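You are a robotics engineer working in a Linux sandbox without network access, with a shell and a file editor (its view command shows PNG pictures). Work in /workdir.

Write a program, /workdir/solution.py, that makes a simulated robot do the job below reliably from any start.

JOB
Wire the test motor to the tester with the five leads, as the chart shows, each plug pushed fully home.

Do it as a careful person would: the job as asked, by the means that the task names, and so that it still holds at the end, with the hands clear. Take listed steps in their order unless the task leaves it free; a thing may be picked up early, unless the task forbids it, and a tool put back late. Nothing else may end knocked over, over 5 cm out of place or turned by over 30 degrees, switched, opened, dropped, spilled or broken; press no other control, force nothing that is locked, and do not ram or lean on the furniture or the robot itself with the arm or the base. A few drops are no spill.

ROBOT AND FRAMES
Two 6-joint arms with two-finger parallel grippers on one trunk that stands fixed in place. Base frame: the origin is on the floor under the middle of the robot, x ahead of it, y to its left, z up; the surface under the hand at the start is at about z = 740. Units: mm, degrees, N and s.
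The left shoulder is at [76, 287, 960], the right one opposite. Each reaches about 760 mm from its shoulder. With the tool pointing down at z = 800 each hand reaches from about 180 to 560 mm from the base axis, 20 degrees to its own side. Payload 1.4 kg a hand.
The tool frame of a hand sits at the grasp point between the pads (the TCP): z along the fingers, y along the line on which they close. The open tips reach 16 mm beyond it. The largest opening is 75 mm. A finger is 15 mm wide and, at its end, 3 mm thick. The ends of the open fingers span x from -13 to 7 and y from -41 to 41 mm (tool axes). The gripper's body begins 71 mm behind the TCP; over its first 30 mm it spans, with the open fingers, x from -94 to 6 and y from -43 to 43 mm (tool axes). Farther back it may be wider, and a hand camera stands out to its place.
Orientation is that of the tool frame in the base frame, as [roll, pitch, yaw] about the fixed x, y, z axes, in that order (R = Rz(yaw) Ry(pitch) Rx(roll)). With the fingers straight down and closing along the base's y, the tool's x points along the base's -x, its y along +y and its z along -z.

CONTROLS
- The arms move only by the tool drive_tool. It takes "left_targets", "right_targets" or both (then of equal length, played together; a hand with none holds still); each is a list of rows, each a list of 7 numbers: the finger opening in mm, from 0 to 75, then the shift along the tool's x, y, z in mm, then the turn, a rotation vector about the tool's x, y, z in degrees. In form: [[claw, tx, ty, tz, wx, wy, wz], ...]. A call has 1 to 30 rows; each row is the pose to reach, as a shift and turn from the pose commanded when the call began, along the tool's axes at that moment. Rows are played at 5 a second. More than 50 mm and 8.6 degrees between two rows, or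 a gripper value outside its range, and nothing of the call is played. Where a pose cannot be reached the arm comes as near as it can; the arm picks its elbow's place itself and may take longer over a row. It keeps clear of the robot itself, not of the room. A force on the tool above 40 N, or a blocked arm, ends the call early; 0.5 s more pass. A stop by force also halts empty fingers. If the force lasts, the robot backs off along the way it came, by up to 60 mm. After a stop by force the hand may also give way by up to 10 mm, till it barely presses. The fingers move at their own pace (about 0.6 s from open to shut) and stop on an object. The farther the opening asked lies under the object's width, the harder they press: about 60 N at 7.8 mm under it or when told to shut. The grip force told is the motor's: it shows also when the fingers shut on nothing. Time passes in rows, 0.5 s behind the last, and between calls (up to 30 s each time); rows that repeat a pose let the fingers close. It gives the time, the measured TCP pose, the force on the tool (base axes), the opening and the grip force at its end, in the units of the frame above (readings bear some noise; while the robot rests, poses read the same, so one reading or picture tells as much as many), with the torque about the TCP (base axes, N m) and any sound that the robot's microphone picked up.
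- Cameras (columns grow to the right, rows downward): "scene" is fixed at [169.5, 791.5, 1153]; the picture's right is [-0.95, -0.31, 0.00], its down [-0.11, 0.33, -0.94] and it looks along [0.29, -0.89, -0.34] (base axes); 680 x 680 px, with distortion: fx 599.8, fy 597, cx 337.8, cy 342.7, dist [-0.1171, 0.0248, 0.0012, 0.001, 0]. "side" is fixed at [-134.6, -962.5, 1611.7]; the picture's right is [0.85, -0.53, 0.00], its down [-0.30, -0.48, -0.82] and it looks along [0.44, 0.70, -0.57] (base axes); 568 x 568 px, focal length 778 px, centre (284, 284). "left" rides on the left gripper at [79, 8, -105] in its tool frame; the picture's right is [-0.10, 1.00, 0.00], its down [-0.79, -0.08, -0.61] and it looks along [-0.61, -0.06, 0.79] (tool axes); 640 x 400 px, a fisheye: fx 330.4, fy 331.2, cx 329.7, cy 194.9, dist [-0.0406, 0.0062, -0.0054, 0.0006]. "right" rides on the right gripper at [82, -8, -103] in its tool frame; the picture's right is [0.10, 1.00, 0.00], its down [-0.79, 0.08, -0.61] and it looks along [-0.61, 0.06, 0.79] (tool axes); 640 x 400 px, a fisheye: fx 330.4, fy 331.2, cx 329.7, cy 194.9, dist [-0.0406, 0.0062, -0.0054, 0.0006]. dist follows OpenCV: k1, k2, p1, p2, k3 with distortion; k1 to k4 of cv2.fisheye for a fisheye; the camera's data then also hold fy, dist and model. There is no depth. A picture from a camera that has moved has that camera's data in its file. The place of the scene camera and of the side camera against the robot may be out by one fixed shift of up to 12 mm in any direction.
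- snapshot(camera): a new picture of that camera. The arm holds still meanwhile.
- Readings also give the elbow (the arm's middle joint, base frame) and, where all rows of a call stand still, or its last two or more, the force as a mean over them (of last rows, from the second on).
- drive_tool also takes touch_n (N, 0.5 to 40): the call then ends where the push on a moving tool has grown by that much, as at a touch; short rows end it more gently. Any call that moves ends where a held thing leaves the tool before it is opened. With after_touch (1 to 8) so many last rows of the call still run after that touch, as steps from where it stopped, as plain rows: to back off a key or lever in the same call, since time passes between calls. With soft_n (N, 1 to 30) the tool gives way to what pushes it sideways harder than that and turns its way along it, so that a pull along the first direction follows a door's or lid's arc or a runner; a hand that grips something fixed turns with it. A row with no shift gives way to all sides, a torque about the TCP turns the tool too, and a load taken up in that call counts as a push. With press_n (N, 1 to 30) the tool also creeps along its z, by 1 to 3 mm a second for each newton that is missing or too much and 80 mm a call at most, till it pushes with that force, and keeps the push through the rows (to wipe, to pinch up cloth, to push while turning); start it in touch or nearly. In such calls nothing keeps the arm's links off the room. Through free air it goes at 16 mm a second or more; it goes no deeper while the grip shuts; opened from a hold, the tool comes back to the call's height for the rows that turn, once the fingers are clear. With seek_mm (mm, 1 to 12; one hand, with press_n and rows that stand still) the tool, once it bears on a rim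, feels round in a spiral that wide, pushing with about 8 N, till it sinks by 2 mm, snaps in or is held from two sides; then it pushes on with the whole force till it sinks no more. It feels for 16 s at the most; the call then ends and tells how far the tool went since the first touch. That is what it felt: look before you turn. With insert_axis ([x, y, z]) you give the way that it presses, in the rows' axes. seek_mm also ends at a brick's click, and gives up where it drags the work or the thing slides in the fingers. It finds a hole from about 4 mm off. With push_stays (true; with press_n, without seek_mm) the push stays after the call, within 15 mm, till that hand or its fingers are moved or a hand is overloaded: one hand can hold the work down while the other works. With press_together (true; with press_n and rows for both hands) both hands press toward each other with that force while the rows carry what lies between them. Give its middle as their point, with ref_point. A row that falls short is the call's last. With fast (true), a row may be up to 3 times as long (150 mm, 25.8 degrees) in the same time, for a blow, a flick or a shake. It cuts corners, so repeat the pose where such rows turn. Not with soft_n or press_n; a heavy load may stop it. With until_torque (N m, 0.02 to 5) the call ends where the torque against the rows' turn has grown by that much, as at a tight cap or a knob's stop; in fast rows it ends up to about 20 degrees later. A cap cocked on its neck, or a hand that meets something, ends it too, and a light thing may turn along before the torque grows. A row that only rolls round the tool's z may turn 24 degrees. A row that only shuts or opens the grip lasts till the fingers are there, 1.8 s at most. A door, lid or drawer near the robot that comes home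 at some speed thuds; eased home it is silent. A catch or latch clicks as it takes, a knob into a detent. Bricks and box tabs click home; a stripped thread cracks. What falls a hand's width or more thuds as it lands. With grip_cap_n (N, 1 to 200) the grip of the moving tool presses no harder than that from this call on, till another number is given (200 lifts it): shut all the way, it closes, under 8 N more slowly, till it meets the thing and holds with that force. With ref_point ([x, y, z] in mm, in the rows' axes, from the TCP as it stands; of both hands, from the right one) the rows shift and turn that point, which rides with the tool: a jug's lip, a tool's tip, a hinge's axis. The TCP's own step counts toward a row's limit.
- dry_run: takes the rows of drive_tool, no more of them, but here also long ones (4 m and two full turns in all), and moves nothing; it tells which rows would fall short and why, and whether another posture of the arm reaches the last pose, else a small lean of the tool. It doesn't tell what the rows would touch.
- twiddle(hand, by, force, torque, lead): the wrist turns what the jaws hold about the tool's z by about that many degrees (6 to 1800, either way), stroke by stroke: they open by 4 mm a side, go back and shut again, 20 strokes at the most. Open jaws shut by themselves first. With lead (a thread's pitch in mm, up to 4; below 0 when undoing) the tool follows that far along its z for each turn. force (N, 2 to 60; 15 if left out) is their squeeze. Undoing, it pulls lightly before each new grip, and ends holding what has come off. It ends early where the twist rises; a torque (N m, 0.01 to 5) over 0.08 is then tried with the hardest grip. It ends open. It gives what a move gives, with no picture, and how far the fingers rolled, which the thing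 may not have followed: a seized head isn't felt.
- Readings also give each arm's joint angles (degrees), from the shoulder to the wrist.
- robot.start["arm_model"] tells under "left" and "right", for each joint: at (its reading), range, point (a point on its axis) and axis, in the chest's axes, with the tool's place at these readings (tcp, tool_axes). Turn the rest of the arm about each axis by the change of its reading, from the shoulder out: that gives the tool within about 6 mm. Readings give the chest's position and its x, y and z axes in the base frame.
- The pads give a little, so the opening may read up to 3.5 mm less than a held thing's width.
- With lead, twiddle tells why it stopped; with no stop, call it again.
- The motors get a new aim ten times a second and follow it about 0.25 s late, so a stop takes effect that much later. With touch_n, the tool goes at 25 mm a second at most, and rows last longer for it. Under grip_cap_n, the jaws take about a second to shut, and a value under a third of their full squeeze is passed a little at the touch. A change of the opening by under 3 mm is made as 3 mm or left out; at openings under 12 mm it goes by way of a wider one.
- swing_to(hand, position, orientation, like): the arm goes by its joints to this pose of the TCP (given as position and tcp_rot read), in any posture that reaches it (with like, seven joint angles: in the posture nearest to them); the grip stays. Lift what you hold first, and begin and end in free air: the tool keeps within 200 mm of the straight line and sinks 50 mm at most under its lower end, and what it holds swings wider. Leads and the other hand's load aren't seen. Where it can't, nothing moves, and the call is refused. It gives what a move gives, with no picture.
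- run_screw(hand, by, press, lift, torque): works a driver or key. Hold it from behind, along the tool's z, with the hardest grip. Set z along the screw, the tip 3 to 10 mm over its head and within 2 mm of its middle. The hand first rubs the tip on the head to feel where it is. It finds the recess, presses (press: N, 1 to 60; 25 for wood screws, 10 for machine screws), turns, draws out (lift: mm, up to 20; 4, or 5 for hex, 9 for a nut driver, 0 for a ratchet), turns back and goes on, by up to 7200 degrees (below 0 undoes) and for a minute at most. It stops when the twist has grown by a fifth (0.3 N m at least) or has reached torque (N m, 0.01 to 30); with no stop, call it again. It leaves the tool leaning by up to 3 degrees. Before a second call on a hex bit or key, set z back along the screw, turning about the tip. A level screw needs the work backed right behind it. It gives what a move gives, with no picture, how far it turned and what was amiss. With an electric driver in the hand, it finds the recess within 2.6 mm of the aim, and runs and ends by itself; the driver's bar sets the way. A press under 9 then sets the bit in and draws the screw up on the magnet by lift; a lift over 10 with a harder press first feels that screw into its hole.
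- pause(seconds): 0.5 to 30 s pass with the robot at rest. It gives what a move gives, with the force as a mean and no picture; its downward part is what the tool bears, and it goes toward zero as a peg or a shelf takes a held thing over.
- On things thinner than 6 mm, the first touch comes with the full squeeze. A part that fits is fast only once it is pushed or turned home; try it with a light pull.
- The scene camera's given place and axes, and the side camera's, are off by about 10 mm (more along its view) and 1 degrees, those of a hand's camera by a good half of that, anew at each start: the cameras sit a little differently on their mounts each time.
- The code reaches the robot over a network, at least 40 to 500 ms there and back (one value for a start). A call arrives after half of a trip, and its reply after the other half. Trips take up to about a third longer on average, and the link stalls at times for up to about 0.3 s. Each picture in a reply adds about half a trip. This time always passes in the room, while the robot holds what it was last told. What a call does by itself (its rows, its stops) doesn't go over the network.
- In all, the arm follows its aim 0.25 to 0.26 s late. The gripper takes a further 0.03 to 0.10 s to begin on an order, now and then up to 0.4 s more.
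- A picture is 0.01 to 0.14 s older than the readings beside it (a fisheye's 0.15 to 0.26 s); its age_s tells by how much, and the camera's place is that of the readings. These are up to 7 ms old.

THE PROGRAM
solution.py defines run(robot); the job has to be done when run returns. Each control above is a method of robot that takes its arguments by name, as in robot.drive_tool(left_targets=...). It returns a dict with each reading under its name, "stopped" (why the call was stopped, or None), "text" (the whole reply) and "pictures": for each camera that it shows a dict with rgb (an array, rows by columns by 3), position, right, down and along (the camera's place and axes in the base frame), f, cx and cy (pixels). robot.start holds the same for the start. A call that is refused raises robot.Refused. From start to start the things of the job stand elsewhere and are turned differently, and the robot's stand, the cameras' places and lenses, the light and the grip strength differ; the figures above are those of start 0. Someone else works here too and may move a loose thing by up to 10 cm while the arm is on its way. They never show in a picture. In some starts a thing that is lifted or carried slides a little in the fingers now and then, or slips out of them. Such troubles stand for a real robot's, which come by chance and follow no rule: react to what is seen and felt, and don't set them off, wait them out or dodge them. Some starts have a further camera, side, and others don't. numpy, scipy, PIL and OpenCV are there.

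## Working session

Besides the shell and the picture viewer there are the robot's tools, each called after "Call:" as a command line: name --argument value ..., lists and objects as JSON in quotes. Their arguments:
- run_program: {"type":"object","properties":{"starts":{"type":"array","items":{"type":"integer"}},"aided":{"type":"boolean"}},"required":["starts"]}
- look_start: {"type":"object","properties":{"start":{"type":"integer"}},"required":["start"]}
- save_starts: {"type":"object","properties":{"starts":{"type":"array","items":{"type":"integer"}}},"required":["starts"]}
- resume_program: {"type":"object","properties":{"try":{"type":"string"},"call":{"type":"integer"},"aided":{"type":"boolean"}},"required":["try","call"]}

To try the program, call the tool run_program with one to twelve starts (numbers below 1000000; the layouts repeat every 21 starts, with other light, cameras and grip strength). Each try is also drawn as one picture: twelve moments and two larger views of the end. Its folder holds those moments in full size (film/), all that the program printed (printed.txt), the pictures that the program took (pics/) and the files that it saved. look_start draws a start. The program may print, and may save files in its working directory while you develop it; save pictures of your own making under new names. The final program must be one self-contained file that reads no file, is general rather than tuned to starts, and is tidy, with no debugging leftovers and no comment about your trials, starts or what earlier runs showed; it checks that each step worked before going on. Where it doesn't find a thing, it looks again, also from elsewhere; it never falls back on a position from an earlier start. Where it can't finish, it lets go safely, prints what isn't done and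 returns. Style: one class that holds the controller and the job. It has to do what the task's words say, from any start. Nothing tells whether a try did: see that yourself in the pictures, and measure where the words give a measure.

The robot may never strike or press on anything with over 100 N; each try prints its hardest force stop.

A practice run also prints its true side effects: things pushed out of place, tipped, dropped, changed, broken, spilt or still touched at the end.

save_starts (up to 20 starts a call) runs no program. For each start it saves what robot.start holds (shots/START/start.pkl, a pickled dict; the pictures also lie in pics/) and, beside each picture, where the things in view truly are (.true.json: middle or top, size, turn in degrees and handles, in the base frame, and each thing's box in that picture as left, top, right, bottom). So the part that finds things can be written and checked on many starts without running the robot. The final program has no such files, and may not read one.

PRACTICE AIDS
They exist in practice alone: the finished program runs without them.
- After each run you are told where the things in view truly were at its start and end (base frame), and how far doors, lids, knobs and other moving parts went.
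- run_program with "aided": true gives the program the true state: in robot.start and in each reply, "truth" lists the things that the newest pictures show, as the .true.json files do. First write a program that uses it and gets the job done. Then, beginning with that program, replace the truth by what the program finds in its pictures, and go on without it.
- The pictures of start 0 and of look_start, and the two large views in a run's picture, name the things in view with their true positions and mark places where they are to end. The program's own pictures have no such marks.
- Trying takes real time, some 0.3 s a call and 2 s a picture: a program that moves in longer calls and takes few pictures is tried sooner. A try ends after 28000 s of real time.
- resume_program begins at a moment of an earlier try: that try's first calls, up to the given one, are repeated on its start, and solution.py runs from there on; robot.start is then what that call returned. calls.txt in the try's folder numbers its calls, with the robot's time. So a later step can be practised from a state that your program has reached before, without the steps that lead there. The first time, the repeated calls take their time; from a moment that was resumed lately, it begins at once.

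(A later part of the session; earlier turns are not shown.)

Call:
run_program --starts '[0,2,14]' --aided true

```text
start 0: the program ran to its end; ended at 2367 s after 1084 calls; force stops 0; side effects: none; picture: runs/024_start0/film.png
truly, at the start (base frame, mm): brown lead middle [423.0, -13.0, 742.0]; brown plug middle [426.0, 261.0, 746.0], turned -20.0 degrees; brown plug middle [421.0, -287.0, 746.0], turned -18.0 degrees; blue lead middle [363.0, -181.0, 743.0]; blue plug middle [283.0, 81.0, 747.0], turned -167.0 degrees; blue plug middle [429.0, -448.0, 746.0], turned 7.0 degrees; green lead middle [480.0, -40.0, 742.0]; green plug middle [472.0, 234.0, 746.0], turned -4.0 degrees; green plug middle [488.0, -314.0, 746.0], turned -166.0 degrees; red lead middle [315.0, 57.0, 742.0]; red plug middle [316.0, 330.0, 746.0], turned -149.0 degrees; red plug middle [322.0, -215.0, 746.0], turned 2.0 degrees; yellow lead middle [402.0, 74.0, 743.0]; yellow plug middle [409.0, 346.0, 746.0], turned -158.0 degrees; yellow plug middle [456.0, -189.0, 747.0], turned 122.0 degrees
truly, at the end (base frame, mm): brown lead middle [366.0, 19.0, 750.0]; brown plug middle [381.0, 271.0, 746.0], turned 158.0 degrees; brown plug middle [519.0, -142.0, 785.0], turned 69.0 degrees; blue lead middle [414.0, 11.0, 761.0]; blue plug middle [519.0, 130.0, 785.0], turned -100.0 degrees; blue plug middle [519.0, -97.0, 785.0], turned -89.0 degrees; green lead middle [371.0, -74.0, 742.0]; green plug middle [418.0, 170.0, 747.0], turned 135.0 degrees; green plug middle [428.0, -337.0, 747.0], turned 31.0 degrees; red lead middle [414.0, -49.0, 766.0]; red plug middle [518.0, 40.0, 785.0], turned 91.0 degrees; red plug middle [519.0, -232.0, 785.0], turned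 87.0 degrees; yellow lead middle [363.0, -77.0, 752.0]; yellow plug middle [447.0, 118.0, 747.0], turned -38.0 degrees; yellow plug middle [519.0, -187.0, 785.0], turned -72.0 degrees; yellow t-shirt middle [525.0, -686.0, 775.0], its own corners (two of the hem, then the upper outer ends) [[530.0, -606.0, 742.0], [548.0, -682.0, 741.0], [427.0, -703.0, 741.0], [598.0, -626.0, 743.0]], the middle of its top edge [472.0, -778.0, 742.0], 17% lying open
undone [('tester', 0), ('tester', 4), ('tester', 2), ('motor', 4)] {('motor', 4): 9, ('tester', 0): 9, ('tester', 4): 9, ('tester', 2): 9, ('motor', 0): 1, ('tester', 1): 0}
6 filled

start 2: the program ran to its end; ended at 2570 s after 1488 calls; force stops 28, the hardest at 71 N; side effects: mt green lead is still touched; picture: runs/024_start2/film.png
truly, at the start (base frame, mm): brown lead middle [378.0, -31.0, 742.0]; brown plug middle [352.0, 242.0, 746.0], turned -19.0 degrees; brown plug middle [403.0, -304.0, 746.0], turned -32.0 degrees; blue lead middle [192.0, -171.0, 742.0]; blue plug middle [179.0, 103.0, 746.0], turned -9.0 degrees; blue plug middle [205.0, -445.0, 746.0], turned -148.0 degrees; green lead middle [364.0, -182.0, 742.0]; green plug middle [353.0, 92.0, 746.0], turned -6.0 degrees; green plug middle [375.0, -456.0, 746.0], turned -160.0 degrees; red lead middle [250.0, -74.0, 743.0]; red plug middle [258.0, 199.0, 746.0], turned -178.0 degrees; red plug middle [201.0, -338.0, 750.0], turned -37.0 degrees; yellow lead middle [264.0, -164.0, 743.0]; yellow plug middle [288.0, 107.0, 746.0], turned -7.0 degrees; yellow plug middle [246.0, -435.0, 746.0], turned -19.0 degrees
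truly, at the end (base frame, mm): brown lead middle [297.0, -44.0, 750.0]; brown plug middle [270.0, 226.0, 747.0], turned 178.0 degrees; brown plug middle [418.0, -242.0, 785.0], turned -88.0 degrees; blue lead middle [149.0, -316.0, 533.0]; blue plug middle [207.0, -352.0, 750.0], turned -126.0 degrees; green lead middle [345.0, -389.0, 879.0]; green plug middle [490.0, -238.0, 771.0], turned -74.0 degrees; green plug middle [231.0, -480.0, 845.0], turned -180.0 degrees; red lead middle [220.0, -162.0, 720.0]; red plug middle [419.0, -60.0, 785.0], turned 94.0 degrees; red plug middle [131.0, -229.0, 534.0], turned 59.0 degrees; yellow lead middle [251.0, -214.0, 760.0]; yellow plug middle [419.0, -105.0, 785.0], turned -97.0 degrees; yellow plug middle [239.0, -444.0, 747.0], turned -163.0 degrees; yellow t-shirt middle [425.0, -786.0, 775.0], its own corners (two of the hem, then the upper outer ends) [[430.0, -706.0, 742.0], [448.0, -782.0, 741.0], [327.0, -803.0, 741.0], [498.0, -726.0, 743.0]], the middle of its top edge [372.0, -878.0, 742.0], 17% lying open
undone [('tester', 0), ('motor', 3), ('motor', 2), ('tester', 2), ('motor', 4), ('tester', 1), ('motor', 0)] {('motor', 1): 7, ('tester', 2): 4, ('motor', 4): 9, ('tester', 0): 8, ('motor', 2): 9, ('motor', 0): 9, ('motor', 3): 9, ('tester', 1): 6}
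3 filled

start 14: the program ran to its end; ended at 2035 s after 1096 calls; force stops 3, the hardest at 46 N; side effects: none; picture: runs/024_start14/film.png
truly, at the start (base frame, mm): brown lead middle [462.0, -63.0, 743.0]; brown plug middle [414.0, 206.0, 746.0], turned -1.0 degrees; brown plug middle [522.0, -330.0, 746.0], turned -177.0 degrees; blue lead middle [292.0, -169.0, 742.0]; blue plug middle [282.0, 105.0, 746.0], turned -12.0 degrees; blue plug middle [302.0, -442.0, 746.0], turned -162.0 degrees; green lead middle [495.0, -198.0, 742.0]; green plug middle [499.0, 76.0, 746.0], turned -7.0 degrees; green plug middle [491.0, -472.0, 746.0], turned -165.0 degrees; red lead middle [319.0, 21.0, 742.0]; red plug middle [286.0, 293.0, 746.0], turned -37.0 degrees; red plug middle [352.0, -251.0, 746.0], turned -137.0 degrees; yellow lead middle [371.0, -144.0, 742.0]; yellow plug middle [368.0, 130.0, 746.0], turned -162.0 degrees; yellow plug middle [373.0, -418.0, 746.0], turned -11.0 degrees
truly, at the end (base frame, mm): brown lead middle [422.0, -71.0, 763.0]; brown plug middle [518.0, 125.0, 785.0], turned -89.0 degrees; brown plug middle [519.0, -192.0, 785.0], turned 84.0 degrees; blue lead middle [393.0, -66.0, 758.0]; blue plug middle [519.0, 80.0, 785.0], turned 90.0 degrees; blue plug middle [519.0, -147.0, 785.0], turned 90.0 degrees; green lead middle [370.0, -130.0, 746.0]; green plug middle [364.0, 137.0, 746.0], turned 110.0 degrees; green plug middle [380.0, -392.0, 747.0], turned 179.0 degrees; red lead middle [416.0, -137.0, 764.0]; red plug middle [518.0, -10.0, 785.0], turned 92.0 degrees; red plug middle [516.0, -282.0, 785.0], turned -89.0 degrees; yellow lead middle [424.0, -224.0, 767.0]; yellow plug middle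 [519.0, -55.0, 785.0], turned 137.0 degrees; yellow plug middle [518.0, -237.0, 785.0], turned -89.0 degrees; yellow t-shirt middle [525.0, -736.0, 775.0], its own corners (two of the hem, then the upper outer ends) [[530.0, -656.0, 742.0], [548.0, -732.0, 741.0], [427.0, -753.0, 741.0], [598.0, -676.0, 743.0]], the middle of its top edge [472.0, -828.0, 742.0], 17% lying open
undone [('tester', 3), ('tester', 4), ('tester', 2), ('motor', 4)] {('motor', 1): 1, ('tester', 2): 12, ('motor', 4): 12, ('tester', 0): 6, ('motor', 0): 3}
6 filled
```

```bash
cd /workdir/runs/024_start0; grep -v "travel" notes.txt | cut -c1-230 | head -120
```

```text
#20 [5, 5, 5, 5, 9, 9, 9, 9, 9, 8] ['0.2', '0.1', '0.2', '0.2', '0.3', '0.2', '0.3', '0.2', '0.2', '0.3'] [520.6  85.1] [ 520.1 -186.9] -0.1 -0.1 edge 169
#44 dict_items([('brown', (('tester', 0), ('motor', 1))), ('red', (('tester', 3), ('motor', 3))), ('yellow', (('tester', 4), ('motor', 2))), ('green', (('tester', 2), ('motor', 4))), ('blue', (('tester', 1), ('motor', 0)))]) [[[0.
#44 MARK left
#52 scan brown 2.67 (408 -285 746 y-90 p-0.0) T(421 -287 746 t90) brown 2.66 (413 259 746 y89 p0.0) T(426 261 746 t90) red 2.76 (302 329 746 y90 p-0.1) T(316 330 746 t90) red 2.58 (309 -212 747 y-86 p0.2) T(322 -215 746 t90) yello
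#52 PLAN green ('motor', 4) right {'swivel': 24.0, 'tilt': 38.0, 'roll': 0.0, 'slide': 0.0, 'along': -7.4, 'gap': 30.0, 'room': 12.7, 'cost': 5.4} None
#56 spot 0.62 0.83 69 (479 -316 745 y-88 p0.9) T(488 -314 746 t90)
#60 down [-3.6 -1.1  3.  -0.3  0.7  0.2]
#61 gap 11.4 [8.7 0.  3.6] [ 0.  -0.4]
#63 held 0.62 0.72 [ 9.1  0.6 -1.7] [ -0.4 -22.2]
#66 sight 8 False tip [-23.    3.1   5.6] bias [-1.2  1.1 -1.4  0.  -0.2 -0. ] (468 -274 790 y-0 p0.4) T(478 -274 798 t113)
#71 MARK right
#75 scan brown 2.57 (410 259 746 y90 p0.1) T(426 261 746 t90) brown 2.55 (405 -287 746 y-90 p-0.3) T(421 -287 746 t90) red 2.72 (301 330 746 y90 p-0.1) T(316 330 746 t90) red 2.41 (307 -214 746 y-85 p0.1) T(322 -215 746 t90) yello
#75 PLAN brown ('motor', 1) right {'swivel': 0.0, 'tilt': 38.0, 'roll': 0.0, 'slide': 0.0, 'along': -7.4, 'gap': 23.0, 'room': 28.1, 'cost': 3.2} None
#79 spot 0.68 0.94 51 (408 -291 745 y-90 p0.1) T(421 -287 746 t90)
#83 down [-2.  -0.1  2.5 -0.1  0.3 -0. ]
#84 gap 11.5 [9.  0.  3.8] [ 0.  -0.3]
#86 held 0.64 0.68 [7.2 0.5 4.2] [0.1 0.2]
#89 held 0.58 0.65 [7.2 0.5 4.2] [0.1 0.2]
#89 sight 10 True tip [-21.8  -4.    5.7] bias [-0.3 -1.3 -1.3 -0.3  0.   0. ] (469 -145 791 y-1 p0.3) T(479 -146 791 t91)
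#91 sight 10 True tip [-2.9  1.8  0.9] bias [-1.   0.1 -0.7 -0.2  0.2  0.4] (488 -140 786 y0 p-0.1) T(498 -141 786 t91)
#93 sight 10 True tip [-2.7 -1.6 -1.1] bias [-0.7  0.2 -0.8 -0.2  0.2  0.3] (488 -143 784 y-0 p-0.1) T(499 -144 784 t91)
#95 sight 10 True tip [-3.8  0.6  0.2] bias [-0.8  0.1 -0.6 -0.1  0.2  0.4] (487 -141 785 y-0 p-0.2) T(497 -141 786 t91)
#96 press (6, 3.5) tip [ 6.4 -0.9  0.4] 
#97 press (12, 8) tip [14.2 -1.6  1.5] 
#98 STOP right stopped in row 7 (right hand): the arm was blocked; the commanded pose is now the measured one []
#98 press (np.float64(20.20766738091407), 24) tip [18.1 -0.5  0.1] SNAP
#102 seat ('motor', 1) 9 0.73 -1.2 (508 -142 785 y0 p0.1) T(519 -142 785 t91)
#102 MARK right
#106 scan brown 2.52 (409 290 746 y96 p0.2) T(425 292 747 t90) red 2.75 (301 329 746 y91 p-0.1) T(316 330 746 t90) red 2.42 (308 -214 746 y-84 p0.1) T(322 -215 746 t90) yellow 2.76 (393 345 746 y86 p-0.1) T(408 346 747 t90) yellow
#106 PLAN yellow ('motor', 2) right {'swivel': 12.0, 'tilt': 38.0, 'roll': 0.0, 'slide': 0.0, 'along': -7.4, 'gap': 26.1, 'room': 28.4, 'cost': 3.0} None
#110 spot 0.77 0.85 68 (398 -197 747 y-83 p-0.6) T(410 -197 747 t90)
#113 down [ 1.5 -0.3  1.1 -0.  -0.3  0. ]
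#114 gap 11.5 [8.1 0.  5.1] [ 0.  -0.3]
#116 held 0.76 0.77 [7.3 0.5 4.9] [-0.4 -0.6]
#119 sight 9 True tip [-23.1   2.1   8.3] bias [-0.3 -0.4 -0.7 -0.1  0.1  0.3] (468 -185 793 y-0 p0.3) T(479 -185 793 t90)
#121 sight 9 True tip [-2.7  0.8  0. ] bias [-0.4  0.1 -0.3 -0.1  0.2  0.4] (488 -186 785 y0 p0.1) T(499 -186 785 t90)
#123 sight 9 True tip [-3.7  0.4 -0.6] bias [-0.5  0.5 -0.5 -0.   0.2  0.4] (487 -186 784 y-0 p-0.1) T(498 -186 784 t90)
#125 sight 9 True tip [-2.3 -0.6 -0.2] bias [-0.3  0.4 -0.3 -0.1  0.2  0.4] (489 -188 785 y-0 p0.1) T(500 -188 785 t90)
#127 sight 9 True tip [-3.4  0.1 -0.9] bias [-0.5  0.3 -0.1 -0.   0.3  0.4] (488 -187 784 y0 p-0.3) T(499 -187 784 t90)
#128 press (6, 3.5) tip [ 5.1 -1.1  1.4] 
#129 press (12, 8) tip [13.4 -2.   2.2] 
#130 STOP right stopped in row 7 (right hand): the arm was blocked; the commanded pose is now the measured one []
#130 press (np.float64(19.36235715239701), 24) tip [17.1 -0.7  1.1] SNAP
#134 seat ('motor', 2) 8 0.75 0.3 (507 -187 785 y-0 p-0.0) T(519 -187 785 t90)
#134 MARK right
#138 scan brown 2.48 (409 290 746 y96 p0.1) T(425 292 747 t90) red 2.65 (301 330 746 y90 p-0.1) T(316 330 746 t90) red 2.36 (308 -214 746 y-84 p0.1) T(322 -215 746 t90) yellow 2.65 (387 285 747 y83 p-0.2) T(403 287 747 t90) green 
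#138 PLAN brown ('tester', 0) left {'swivel': -12.0, 'tilt': 38.0, 'roll': 0.0, 'slide': 0.0, 'along': -7.4, 'gap': 26.1, 'room': 28.2, 'cost': 5.8} None
#142 spot 0.62 0.77 54 (413 295 747 y97 p1.4) T(425 292 747 t90)
#144 down [ 1.2 -1.1  2.2 -0.  -0.4 -0.1]
#145 gap 11.5 [9.2 0.  4.5] [ 0.  -0.2]
#147 held 0.53 0.65 [16.5 -0.5 -3.9] [ -0.6 -24.5]
#150 sight 9 True tip [-26.3   3.5   6.8] bias [-3.3 -0.8 -0.7  0.   0.   0.5] (465 178 792 y2 p0.4) T(469 178 798 t115)
#155 MARK left
#159 scan brown 2.61 (409 292 746 y85 p0.0) T(424 293 747 t90) red 2.64 (301 329 746 y90 p-0.1) T(316 330 746 t90) red 2.41 (307 -213 746 y-85 p0.1) T(322 -215 746 t90) yellow 2.74 (381 253 747 y72 p-0.2) T(397 254 746 t90) green 
#159 PLAN yellow ('tester', 4) left {'swivel': 0.0, 'tilt': 38.0, 'roll': 0.0, 'slide': 0.0, 'along': -7.4, 'gap': 23.0, 'room': 28.8, 'cost': 1.2} None
#163 spot 0.77 0.83 68 (383 247 751 y72 p0.8) T(397 254 746 t90)
#165 down [-1.2  1.2 -2.6  0.2  0.2 -0.1]
#166 gap 11.5 [8.4 0.  9.1] [ 0.  -0.1]
#168 held 0.64 0.73 [20.2 -0.2 -1.6] [  0.3 -17.4]
#171 sight 8 False tip [-24.3   3.9   4.4] bias [-0.5  0.9 -2.   0.3 -0.   0.3] (467 -1 789 y1 p-0.2) T(472 -2 795 t108)
#176 MARK left
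#180 scan brown 2.54 (409 291 746 y84 p0.0) T(424 293 747 t90) red 2.75 (301 330 746 y91 p-0.1) T(316 330 746 t90) red 2.39 (307 -213 746 y-85 p0.1) T(322 -215 746 t90) yellow 2.79 (379 253 747 y72 p-0.2) T(394 254 746 t90) green 
#180 PLAN brown ('tester', 0) left {'swivel': 0.0, 'tilt': 38.0, 'roll': 0.0, 'slide': 0.0, 'along': -7.4, 'gap': 23.0, 'room': 28.4, 'cost': 1.6} None
#184 spot 0.65 0.81 48 (412 290 750 y83 p0.6) T(424 293 747 t90)
#188 down [-2.7  1.5 -0.7  0.7  0.5 -0.1]
#189 gap 11.4 [7.9 0.  7.2] [ 0.  -0.7]
#191 held 0.55 0.68 [19.3 -0.7 -3.8] [ -1.1 -24.1]
#194 sight 9 True tip [-25.    1.7   3.4] bias [-2.6 -0.5 -0.9  0.   0.1  0.4] (467 176 788 y1 p0.1) T(470 176 794 t114)
#199 MARK left
#203 scan brown 2.62 (405 291 746 y82 p-0.0) T(420 293 746 t90) red 2.71 (302 330 746 y91 p-0.1) T(316 330 746 t90) red 2.48 (306 -214 746 y-85 p0.1) T(322 -215 746 t90) yellow 2.68 (372 234 746 y64 p-0.2) T(387 235 747 t90) green
#203 PLAN brown ('tester', 0) left {'swivel': 0.0, 'tilt': -10.0, 'roll': 0.0, 'slide': 0.0, 'along': 0.0, 'gap': 23.0, 'room': 35.4, 'cost': 1.6} (array([430.1, 289.3, 746.5]), np.float64(81.531348398562))
#207 spot 0.71 0.92 89 (409 294 743 y82 p-0.2) T(420 293 746 t90)
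#210 down [-0.2 -0.2  5.4 -0.7 -0.4  0. ]
#211 gap 11.7 [5.  0.  4.7] [ 0.  48.6]
#216 MARK left
#224 scan brown 2.65 (428 289 746 y81 p-0.2) T(441 291 746 t90) red 2.65 (302 330 746 y91 p-0.1) T(316 330 746 t90) red 2.52 (308 -214 746 y-86 p0.0) T(322 -215 746 t90) yellow 2.75 (372 234 747 y65 p-0.2) T(387 235 747 t90) green
#224 PLAN green ('motor', 4) right {'swivel': 0.0, 'tilt': 38.0, 'roll': 0.0, 'slide': 0.0, 'along': 0.0, 'gap': 23.0, 'room': 14.0, 'cost': 1.2} (array([ 430.1, -316.3,  746.5]), np.float64(-57.069217217428836))
#228 spot 0.62 0.67 66 (482 -320 746 y-58 p1.9) T(493 -319 746 t90)
#230 down [ 1.5 -0.5  2.5 -0.3 -0.4 -0.1]
#231 gap 11.5 [0.3 0.  4.2] [ 0.  -0.9]
#236 MARK right
#240 scan brown 2.52 (424 289 747 y81 p-0.0) T(441 291 746 t90) red 2.71 (302 329 746 y90 p-0.1) T(316 330 746 t90) red 2.45 (307 -214 746 y-85 p0.1) T(322 -215 746 t90) yellow 2.75 (371 234 747 y65 p-0.1) T(387 235 747 t90) green
#240 PLAN green ('motor', 4) right {'swivel': 0.0, 'tilt': 38.0, 'roll': 0.0, 'slide': 0.0, 'along': -7.4, 'gap': 23.0, 'room': 28.5, 'cost': 1.2} None
#244 spot 0.62 0.76 61 (428 -318 745 y-58 p0.7) T(439 -317 746 t90)
#246 down [ 0.6 -1.3  2.2 -0.9  0.1  0.4]
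#247 gap 11.5 [7.6 0.  4.1] [ 0.  -1.1]
#249 held 0.61 0.73 [10.3  1.5 -4.3] [ -0.6 -22.4]
#252 sight 6 False tip [-25.6   1.7   3.5] bias [-1.7  1.1 -1.2  0.  -0.1 -0.3] (465 -275 788 y-1 p0.3) T(471 -277 796 t113)
#257 MARK right
#261 scan brown 2.52 (425 289 746 y80 p0.0) T(441 291 746 t90) red 2.66 (302 329 746 y92 p-0.0) T(316 330 746 t90) red 2.44 (307 -214 746 y-85 p0.1) T(322 -215 746 t90) yellow 2.73 (372 234 746 y65 p-0.1) T(387 235 747 t90) green 
#261 PLAN green ('motor', 4) right {'swivel': 0.0, 'tilt': 15.0, 'roll': 0.0, 'slide': 0.0, 'along': 8.0, 'gap': 23.0, 'room': 35.8, 'cost': 1.6} (array([ 410.1, -316.2,  746.5]), np.float64(-57.47671296462851))
#265 spot 0.65 0.88 97 (426 -319 742 y-57 p0.2) T(438 -318 747 t90)
#267 down [-0.4  1.   3.9  0.1  0.   0.2]
#268 gap 11.5 [-3.7  0.   1.4] [ 0.  23.1]
#273 MARK right
#281 scan brown 2.63 (428 289 746 y80 p-0.2) T(441 291 746 t90) red 2.75 (302 330 746 y91 p-0.1) T(316 330 746 t90) red 2.57 (309 -212 747 y-87 p0.2) T(322 -215 746 t90) yellow 2.77 (371 234 747 y65 p-0.2) T(387 235 747 t90) green
#281 PLAN green ('tester', 2) left {'swivel': -12.0, 'tilt': 38.0, 'roll': 0.0, 'slide': 0.0, 'along': -7.4, 'gap': 26.1, 'room': 8.7, 'cost': 3.0} None
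#285 spot 0.56 0.68 55 (465 218 747 y86 p1.0) T(475 216 747 t90)
#288 down [ 1.7  0.1  1.9 -0.1 -0.6 -0. ]
#289 gap 11.5 [8.7 0.  4.6] [ 0.  -0.4]
#291 held 0.53 0.68 [18.3 -0.7 -4.1] [ -1.5 -23.8]
#294 sight 8 False tip [-29.9   1.    1.1] bias [-1.8 -1.  -1.3  0.2  0.1 -0.2] (462 86 786 y0 p-0.3) T(463 86 792 t113)
#299 MARK left
#303 scan brown 2.58 (425 289 746 y79 p-0.1) T(441 291 746 t90) red 2.71 (302 330 746 y91 p-0.1) T(316 330 746 t90) red 2.43 (306 -213 746 y-84 p0.1) T(322 -215 746 t90) yellow 2.78 (372 234 747 y65 p-0.3) T(387 235 747 t90) green
#303 PLAN yellow ('tester', 4) left {'swivel': 0.0, 'tilt': 38.0, 'roll': 0.0, 'slide': 0.0, 'along': -7.4, 'gap': 23.0, 'room': 29.0, 'cost': 1.2} None
#307 spot 0.75 0.79 66 (373 229 751 y64 p0.4) T(387 235 747 t90)
#309 down [-0.8  0.2 -2.1  0.   0.1 -0. ]
#310 gap 11.5 [8.9 0.  8.7] [ 0.  -0.1]
#312 held 0.63 0.73 [24.8 -0.3 -2.7] [  0.5 -18.7]
#315 held 0.60 0.74 [21.1  0.4  6.8] [ -0.1 -13.1]
#315 sight 8 False tip [-34.    4.1  14.7] bias [-1.   0.5 -2.1  0.2 -0.   0.2] (458 -1 797 y0 p5.2) T(465 -2 794 t108)
#320 MARK left
#324 scan brown 2.67 (424 290 746 y79 p0.0) T(441 291 746 t90) red 2.78 (301 330 746 y91 p-0.1) T(316 330 746 t90) red 2.45 (306 -213 746 y-85 p0.1) T(322 -215 746 t90) yellow 2.74 (369 235 747 y64 p-0.3) T(385 236 746 t90) green 
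#324 PLAN yellow ('tester', 4) right {'swivel': 0.0, 'tilt': 38.0, 'roll': 0.0, 'slide': 0.0, 'along': 0.0, 'gap': 23.0, 'room': 28.6, 'cost': 1.2} (array([370.1, 233.6, 746.5]), np.float64(63.72423868581324))
#328 spot 0.73 0.78 63 (374 241 754 y63 p1.4) T(385 236 746 t90)
#330 down [ 0.7  0.2  0.8  0.1 -0.   0. ]
#331 gap 11.5 [-0.6  0.   5.6] [ 0.  -0.6]
#336 MARK right
#344 scan brown 2.61 (428 289 746 y79 p-0.2) T(441 291 746 t90) red 2.67 (302 330 746 y91 p-0.1) T(316 330 746 t90) red 2.58 (309 -213 747 y-87 p0.2) T(322 -215 746 t90) yellow 2.68 (367 231 747 y64 p-0.1) T(383 232 746 t90) green
#344 PLAN green ('tester', 2) left {'swivel': 0.0, 'tilt': 38.0, 'roll': 0.0, 'slide': 0.0, 'along': -7.4, 'gap': 23.0, 'room': 8.7, 'cost': 1.2} None
```

```bash
cd /workdir/dev; cat zoom.py; python3 zoom.py 024_start0 4 2 220 200 335 215 56 63 79 86 142 147 163 168; sed -n 50,70p ../runs/024_start0/calls.txt | cut -c1-200
```

```text
from off import *
import os
# zoom.py RUN cols zoom w h cx cy n...   (crop of the picture turned upright; n = my call number)
def files(run):
    d=sorted(glob.glob('/workdir/runs/%s*'%run))[-1]
    log=pickle.load(open(d+'/log.pkl','rb'))
    fs=sorted([f for f in glob.glob(d+'/pics/*.png') if int(os.path.basename(f).split('_')[0])>0],key=lambda f:int(os.path.basename(f).split('_')[0]))
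    ns=[e[0] for e in log if e[1]=='snapshot']
    return dict(zip(ns,fs[-len(ns):] if len(fs)>len(ns) else fs))
if __name__=='__main__':
    F=files(sys.argv[1]); cols=int(sys.argv[2]); z=float(sys.argv[3]); W,H,cx,cy=map(int,sys.argv[4:8]); ims=[]; L=[]
    for n in sys.argv[8:]:
        f=F[int(n)]; im=cv2.imread(f)[::-1,::-1]
        off=(-8 if 'left' in f else 28)
        im=(255*(im/255.)**.75).astype(np.uint8); ims.append(crop(im,cx+off,cy,W,H,z)); L.append('#'+n+os.path.basename(f)[3:-4])
    mont(ims,'/workdir/view/a.png',cols,1,L)
50 82.5 s snapshot
51 85.3 s drive_tool
52 85.7 s snapshot
53 90.1 s drive_tool
54 94.2 s drive_tool
55 95.3 s swing_to
56 95.7 s snapshot
57 98.2 s drive_tool
58 99.9 s drive_tool
59 101.7 s drive_tool
60 104.2 s drive_tool
61 105.9 s drive_tool
62 108.6 s drive_tool
63 109.1 s snapshot
64 114.0 s drive_tool
65 115.1 s swing_to
66 115.5 s snapshot
67 117.4 s drive_tool
68 122.3 s drive_tool
69 125.1 s drive_tool
70 126.8 s drive_tool
```

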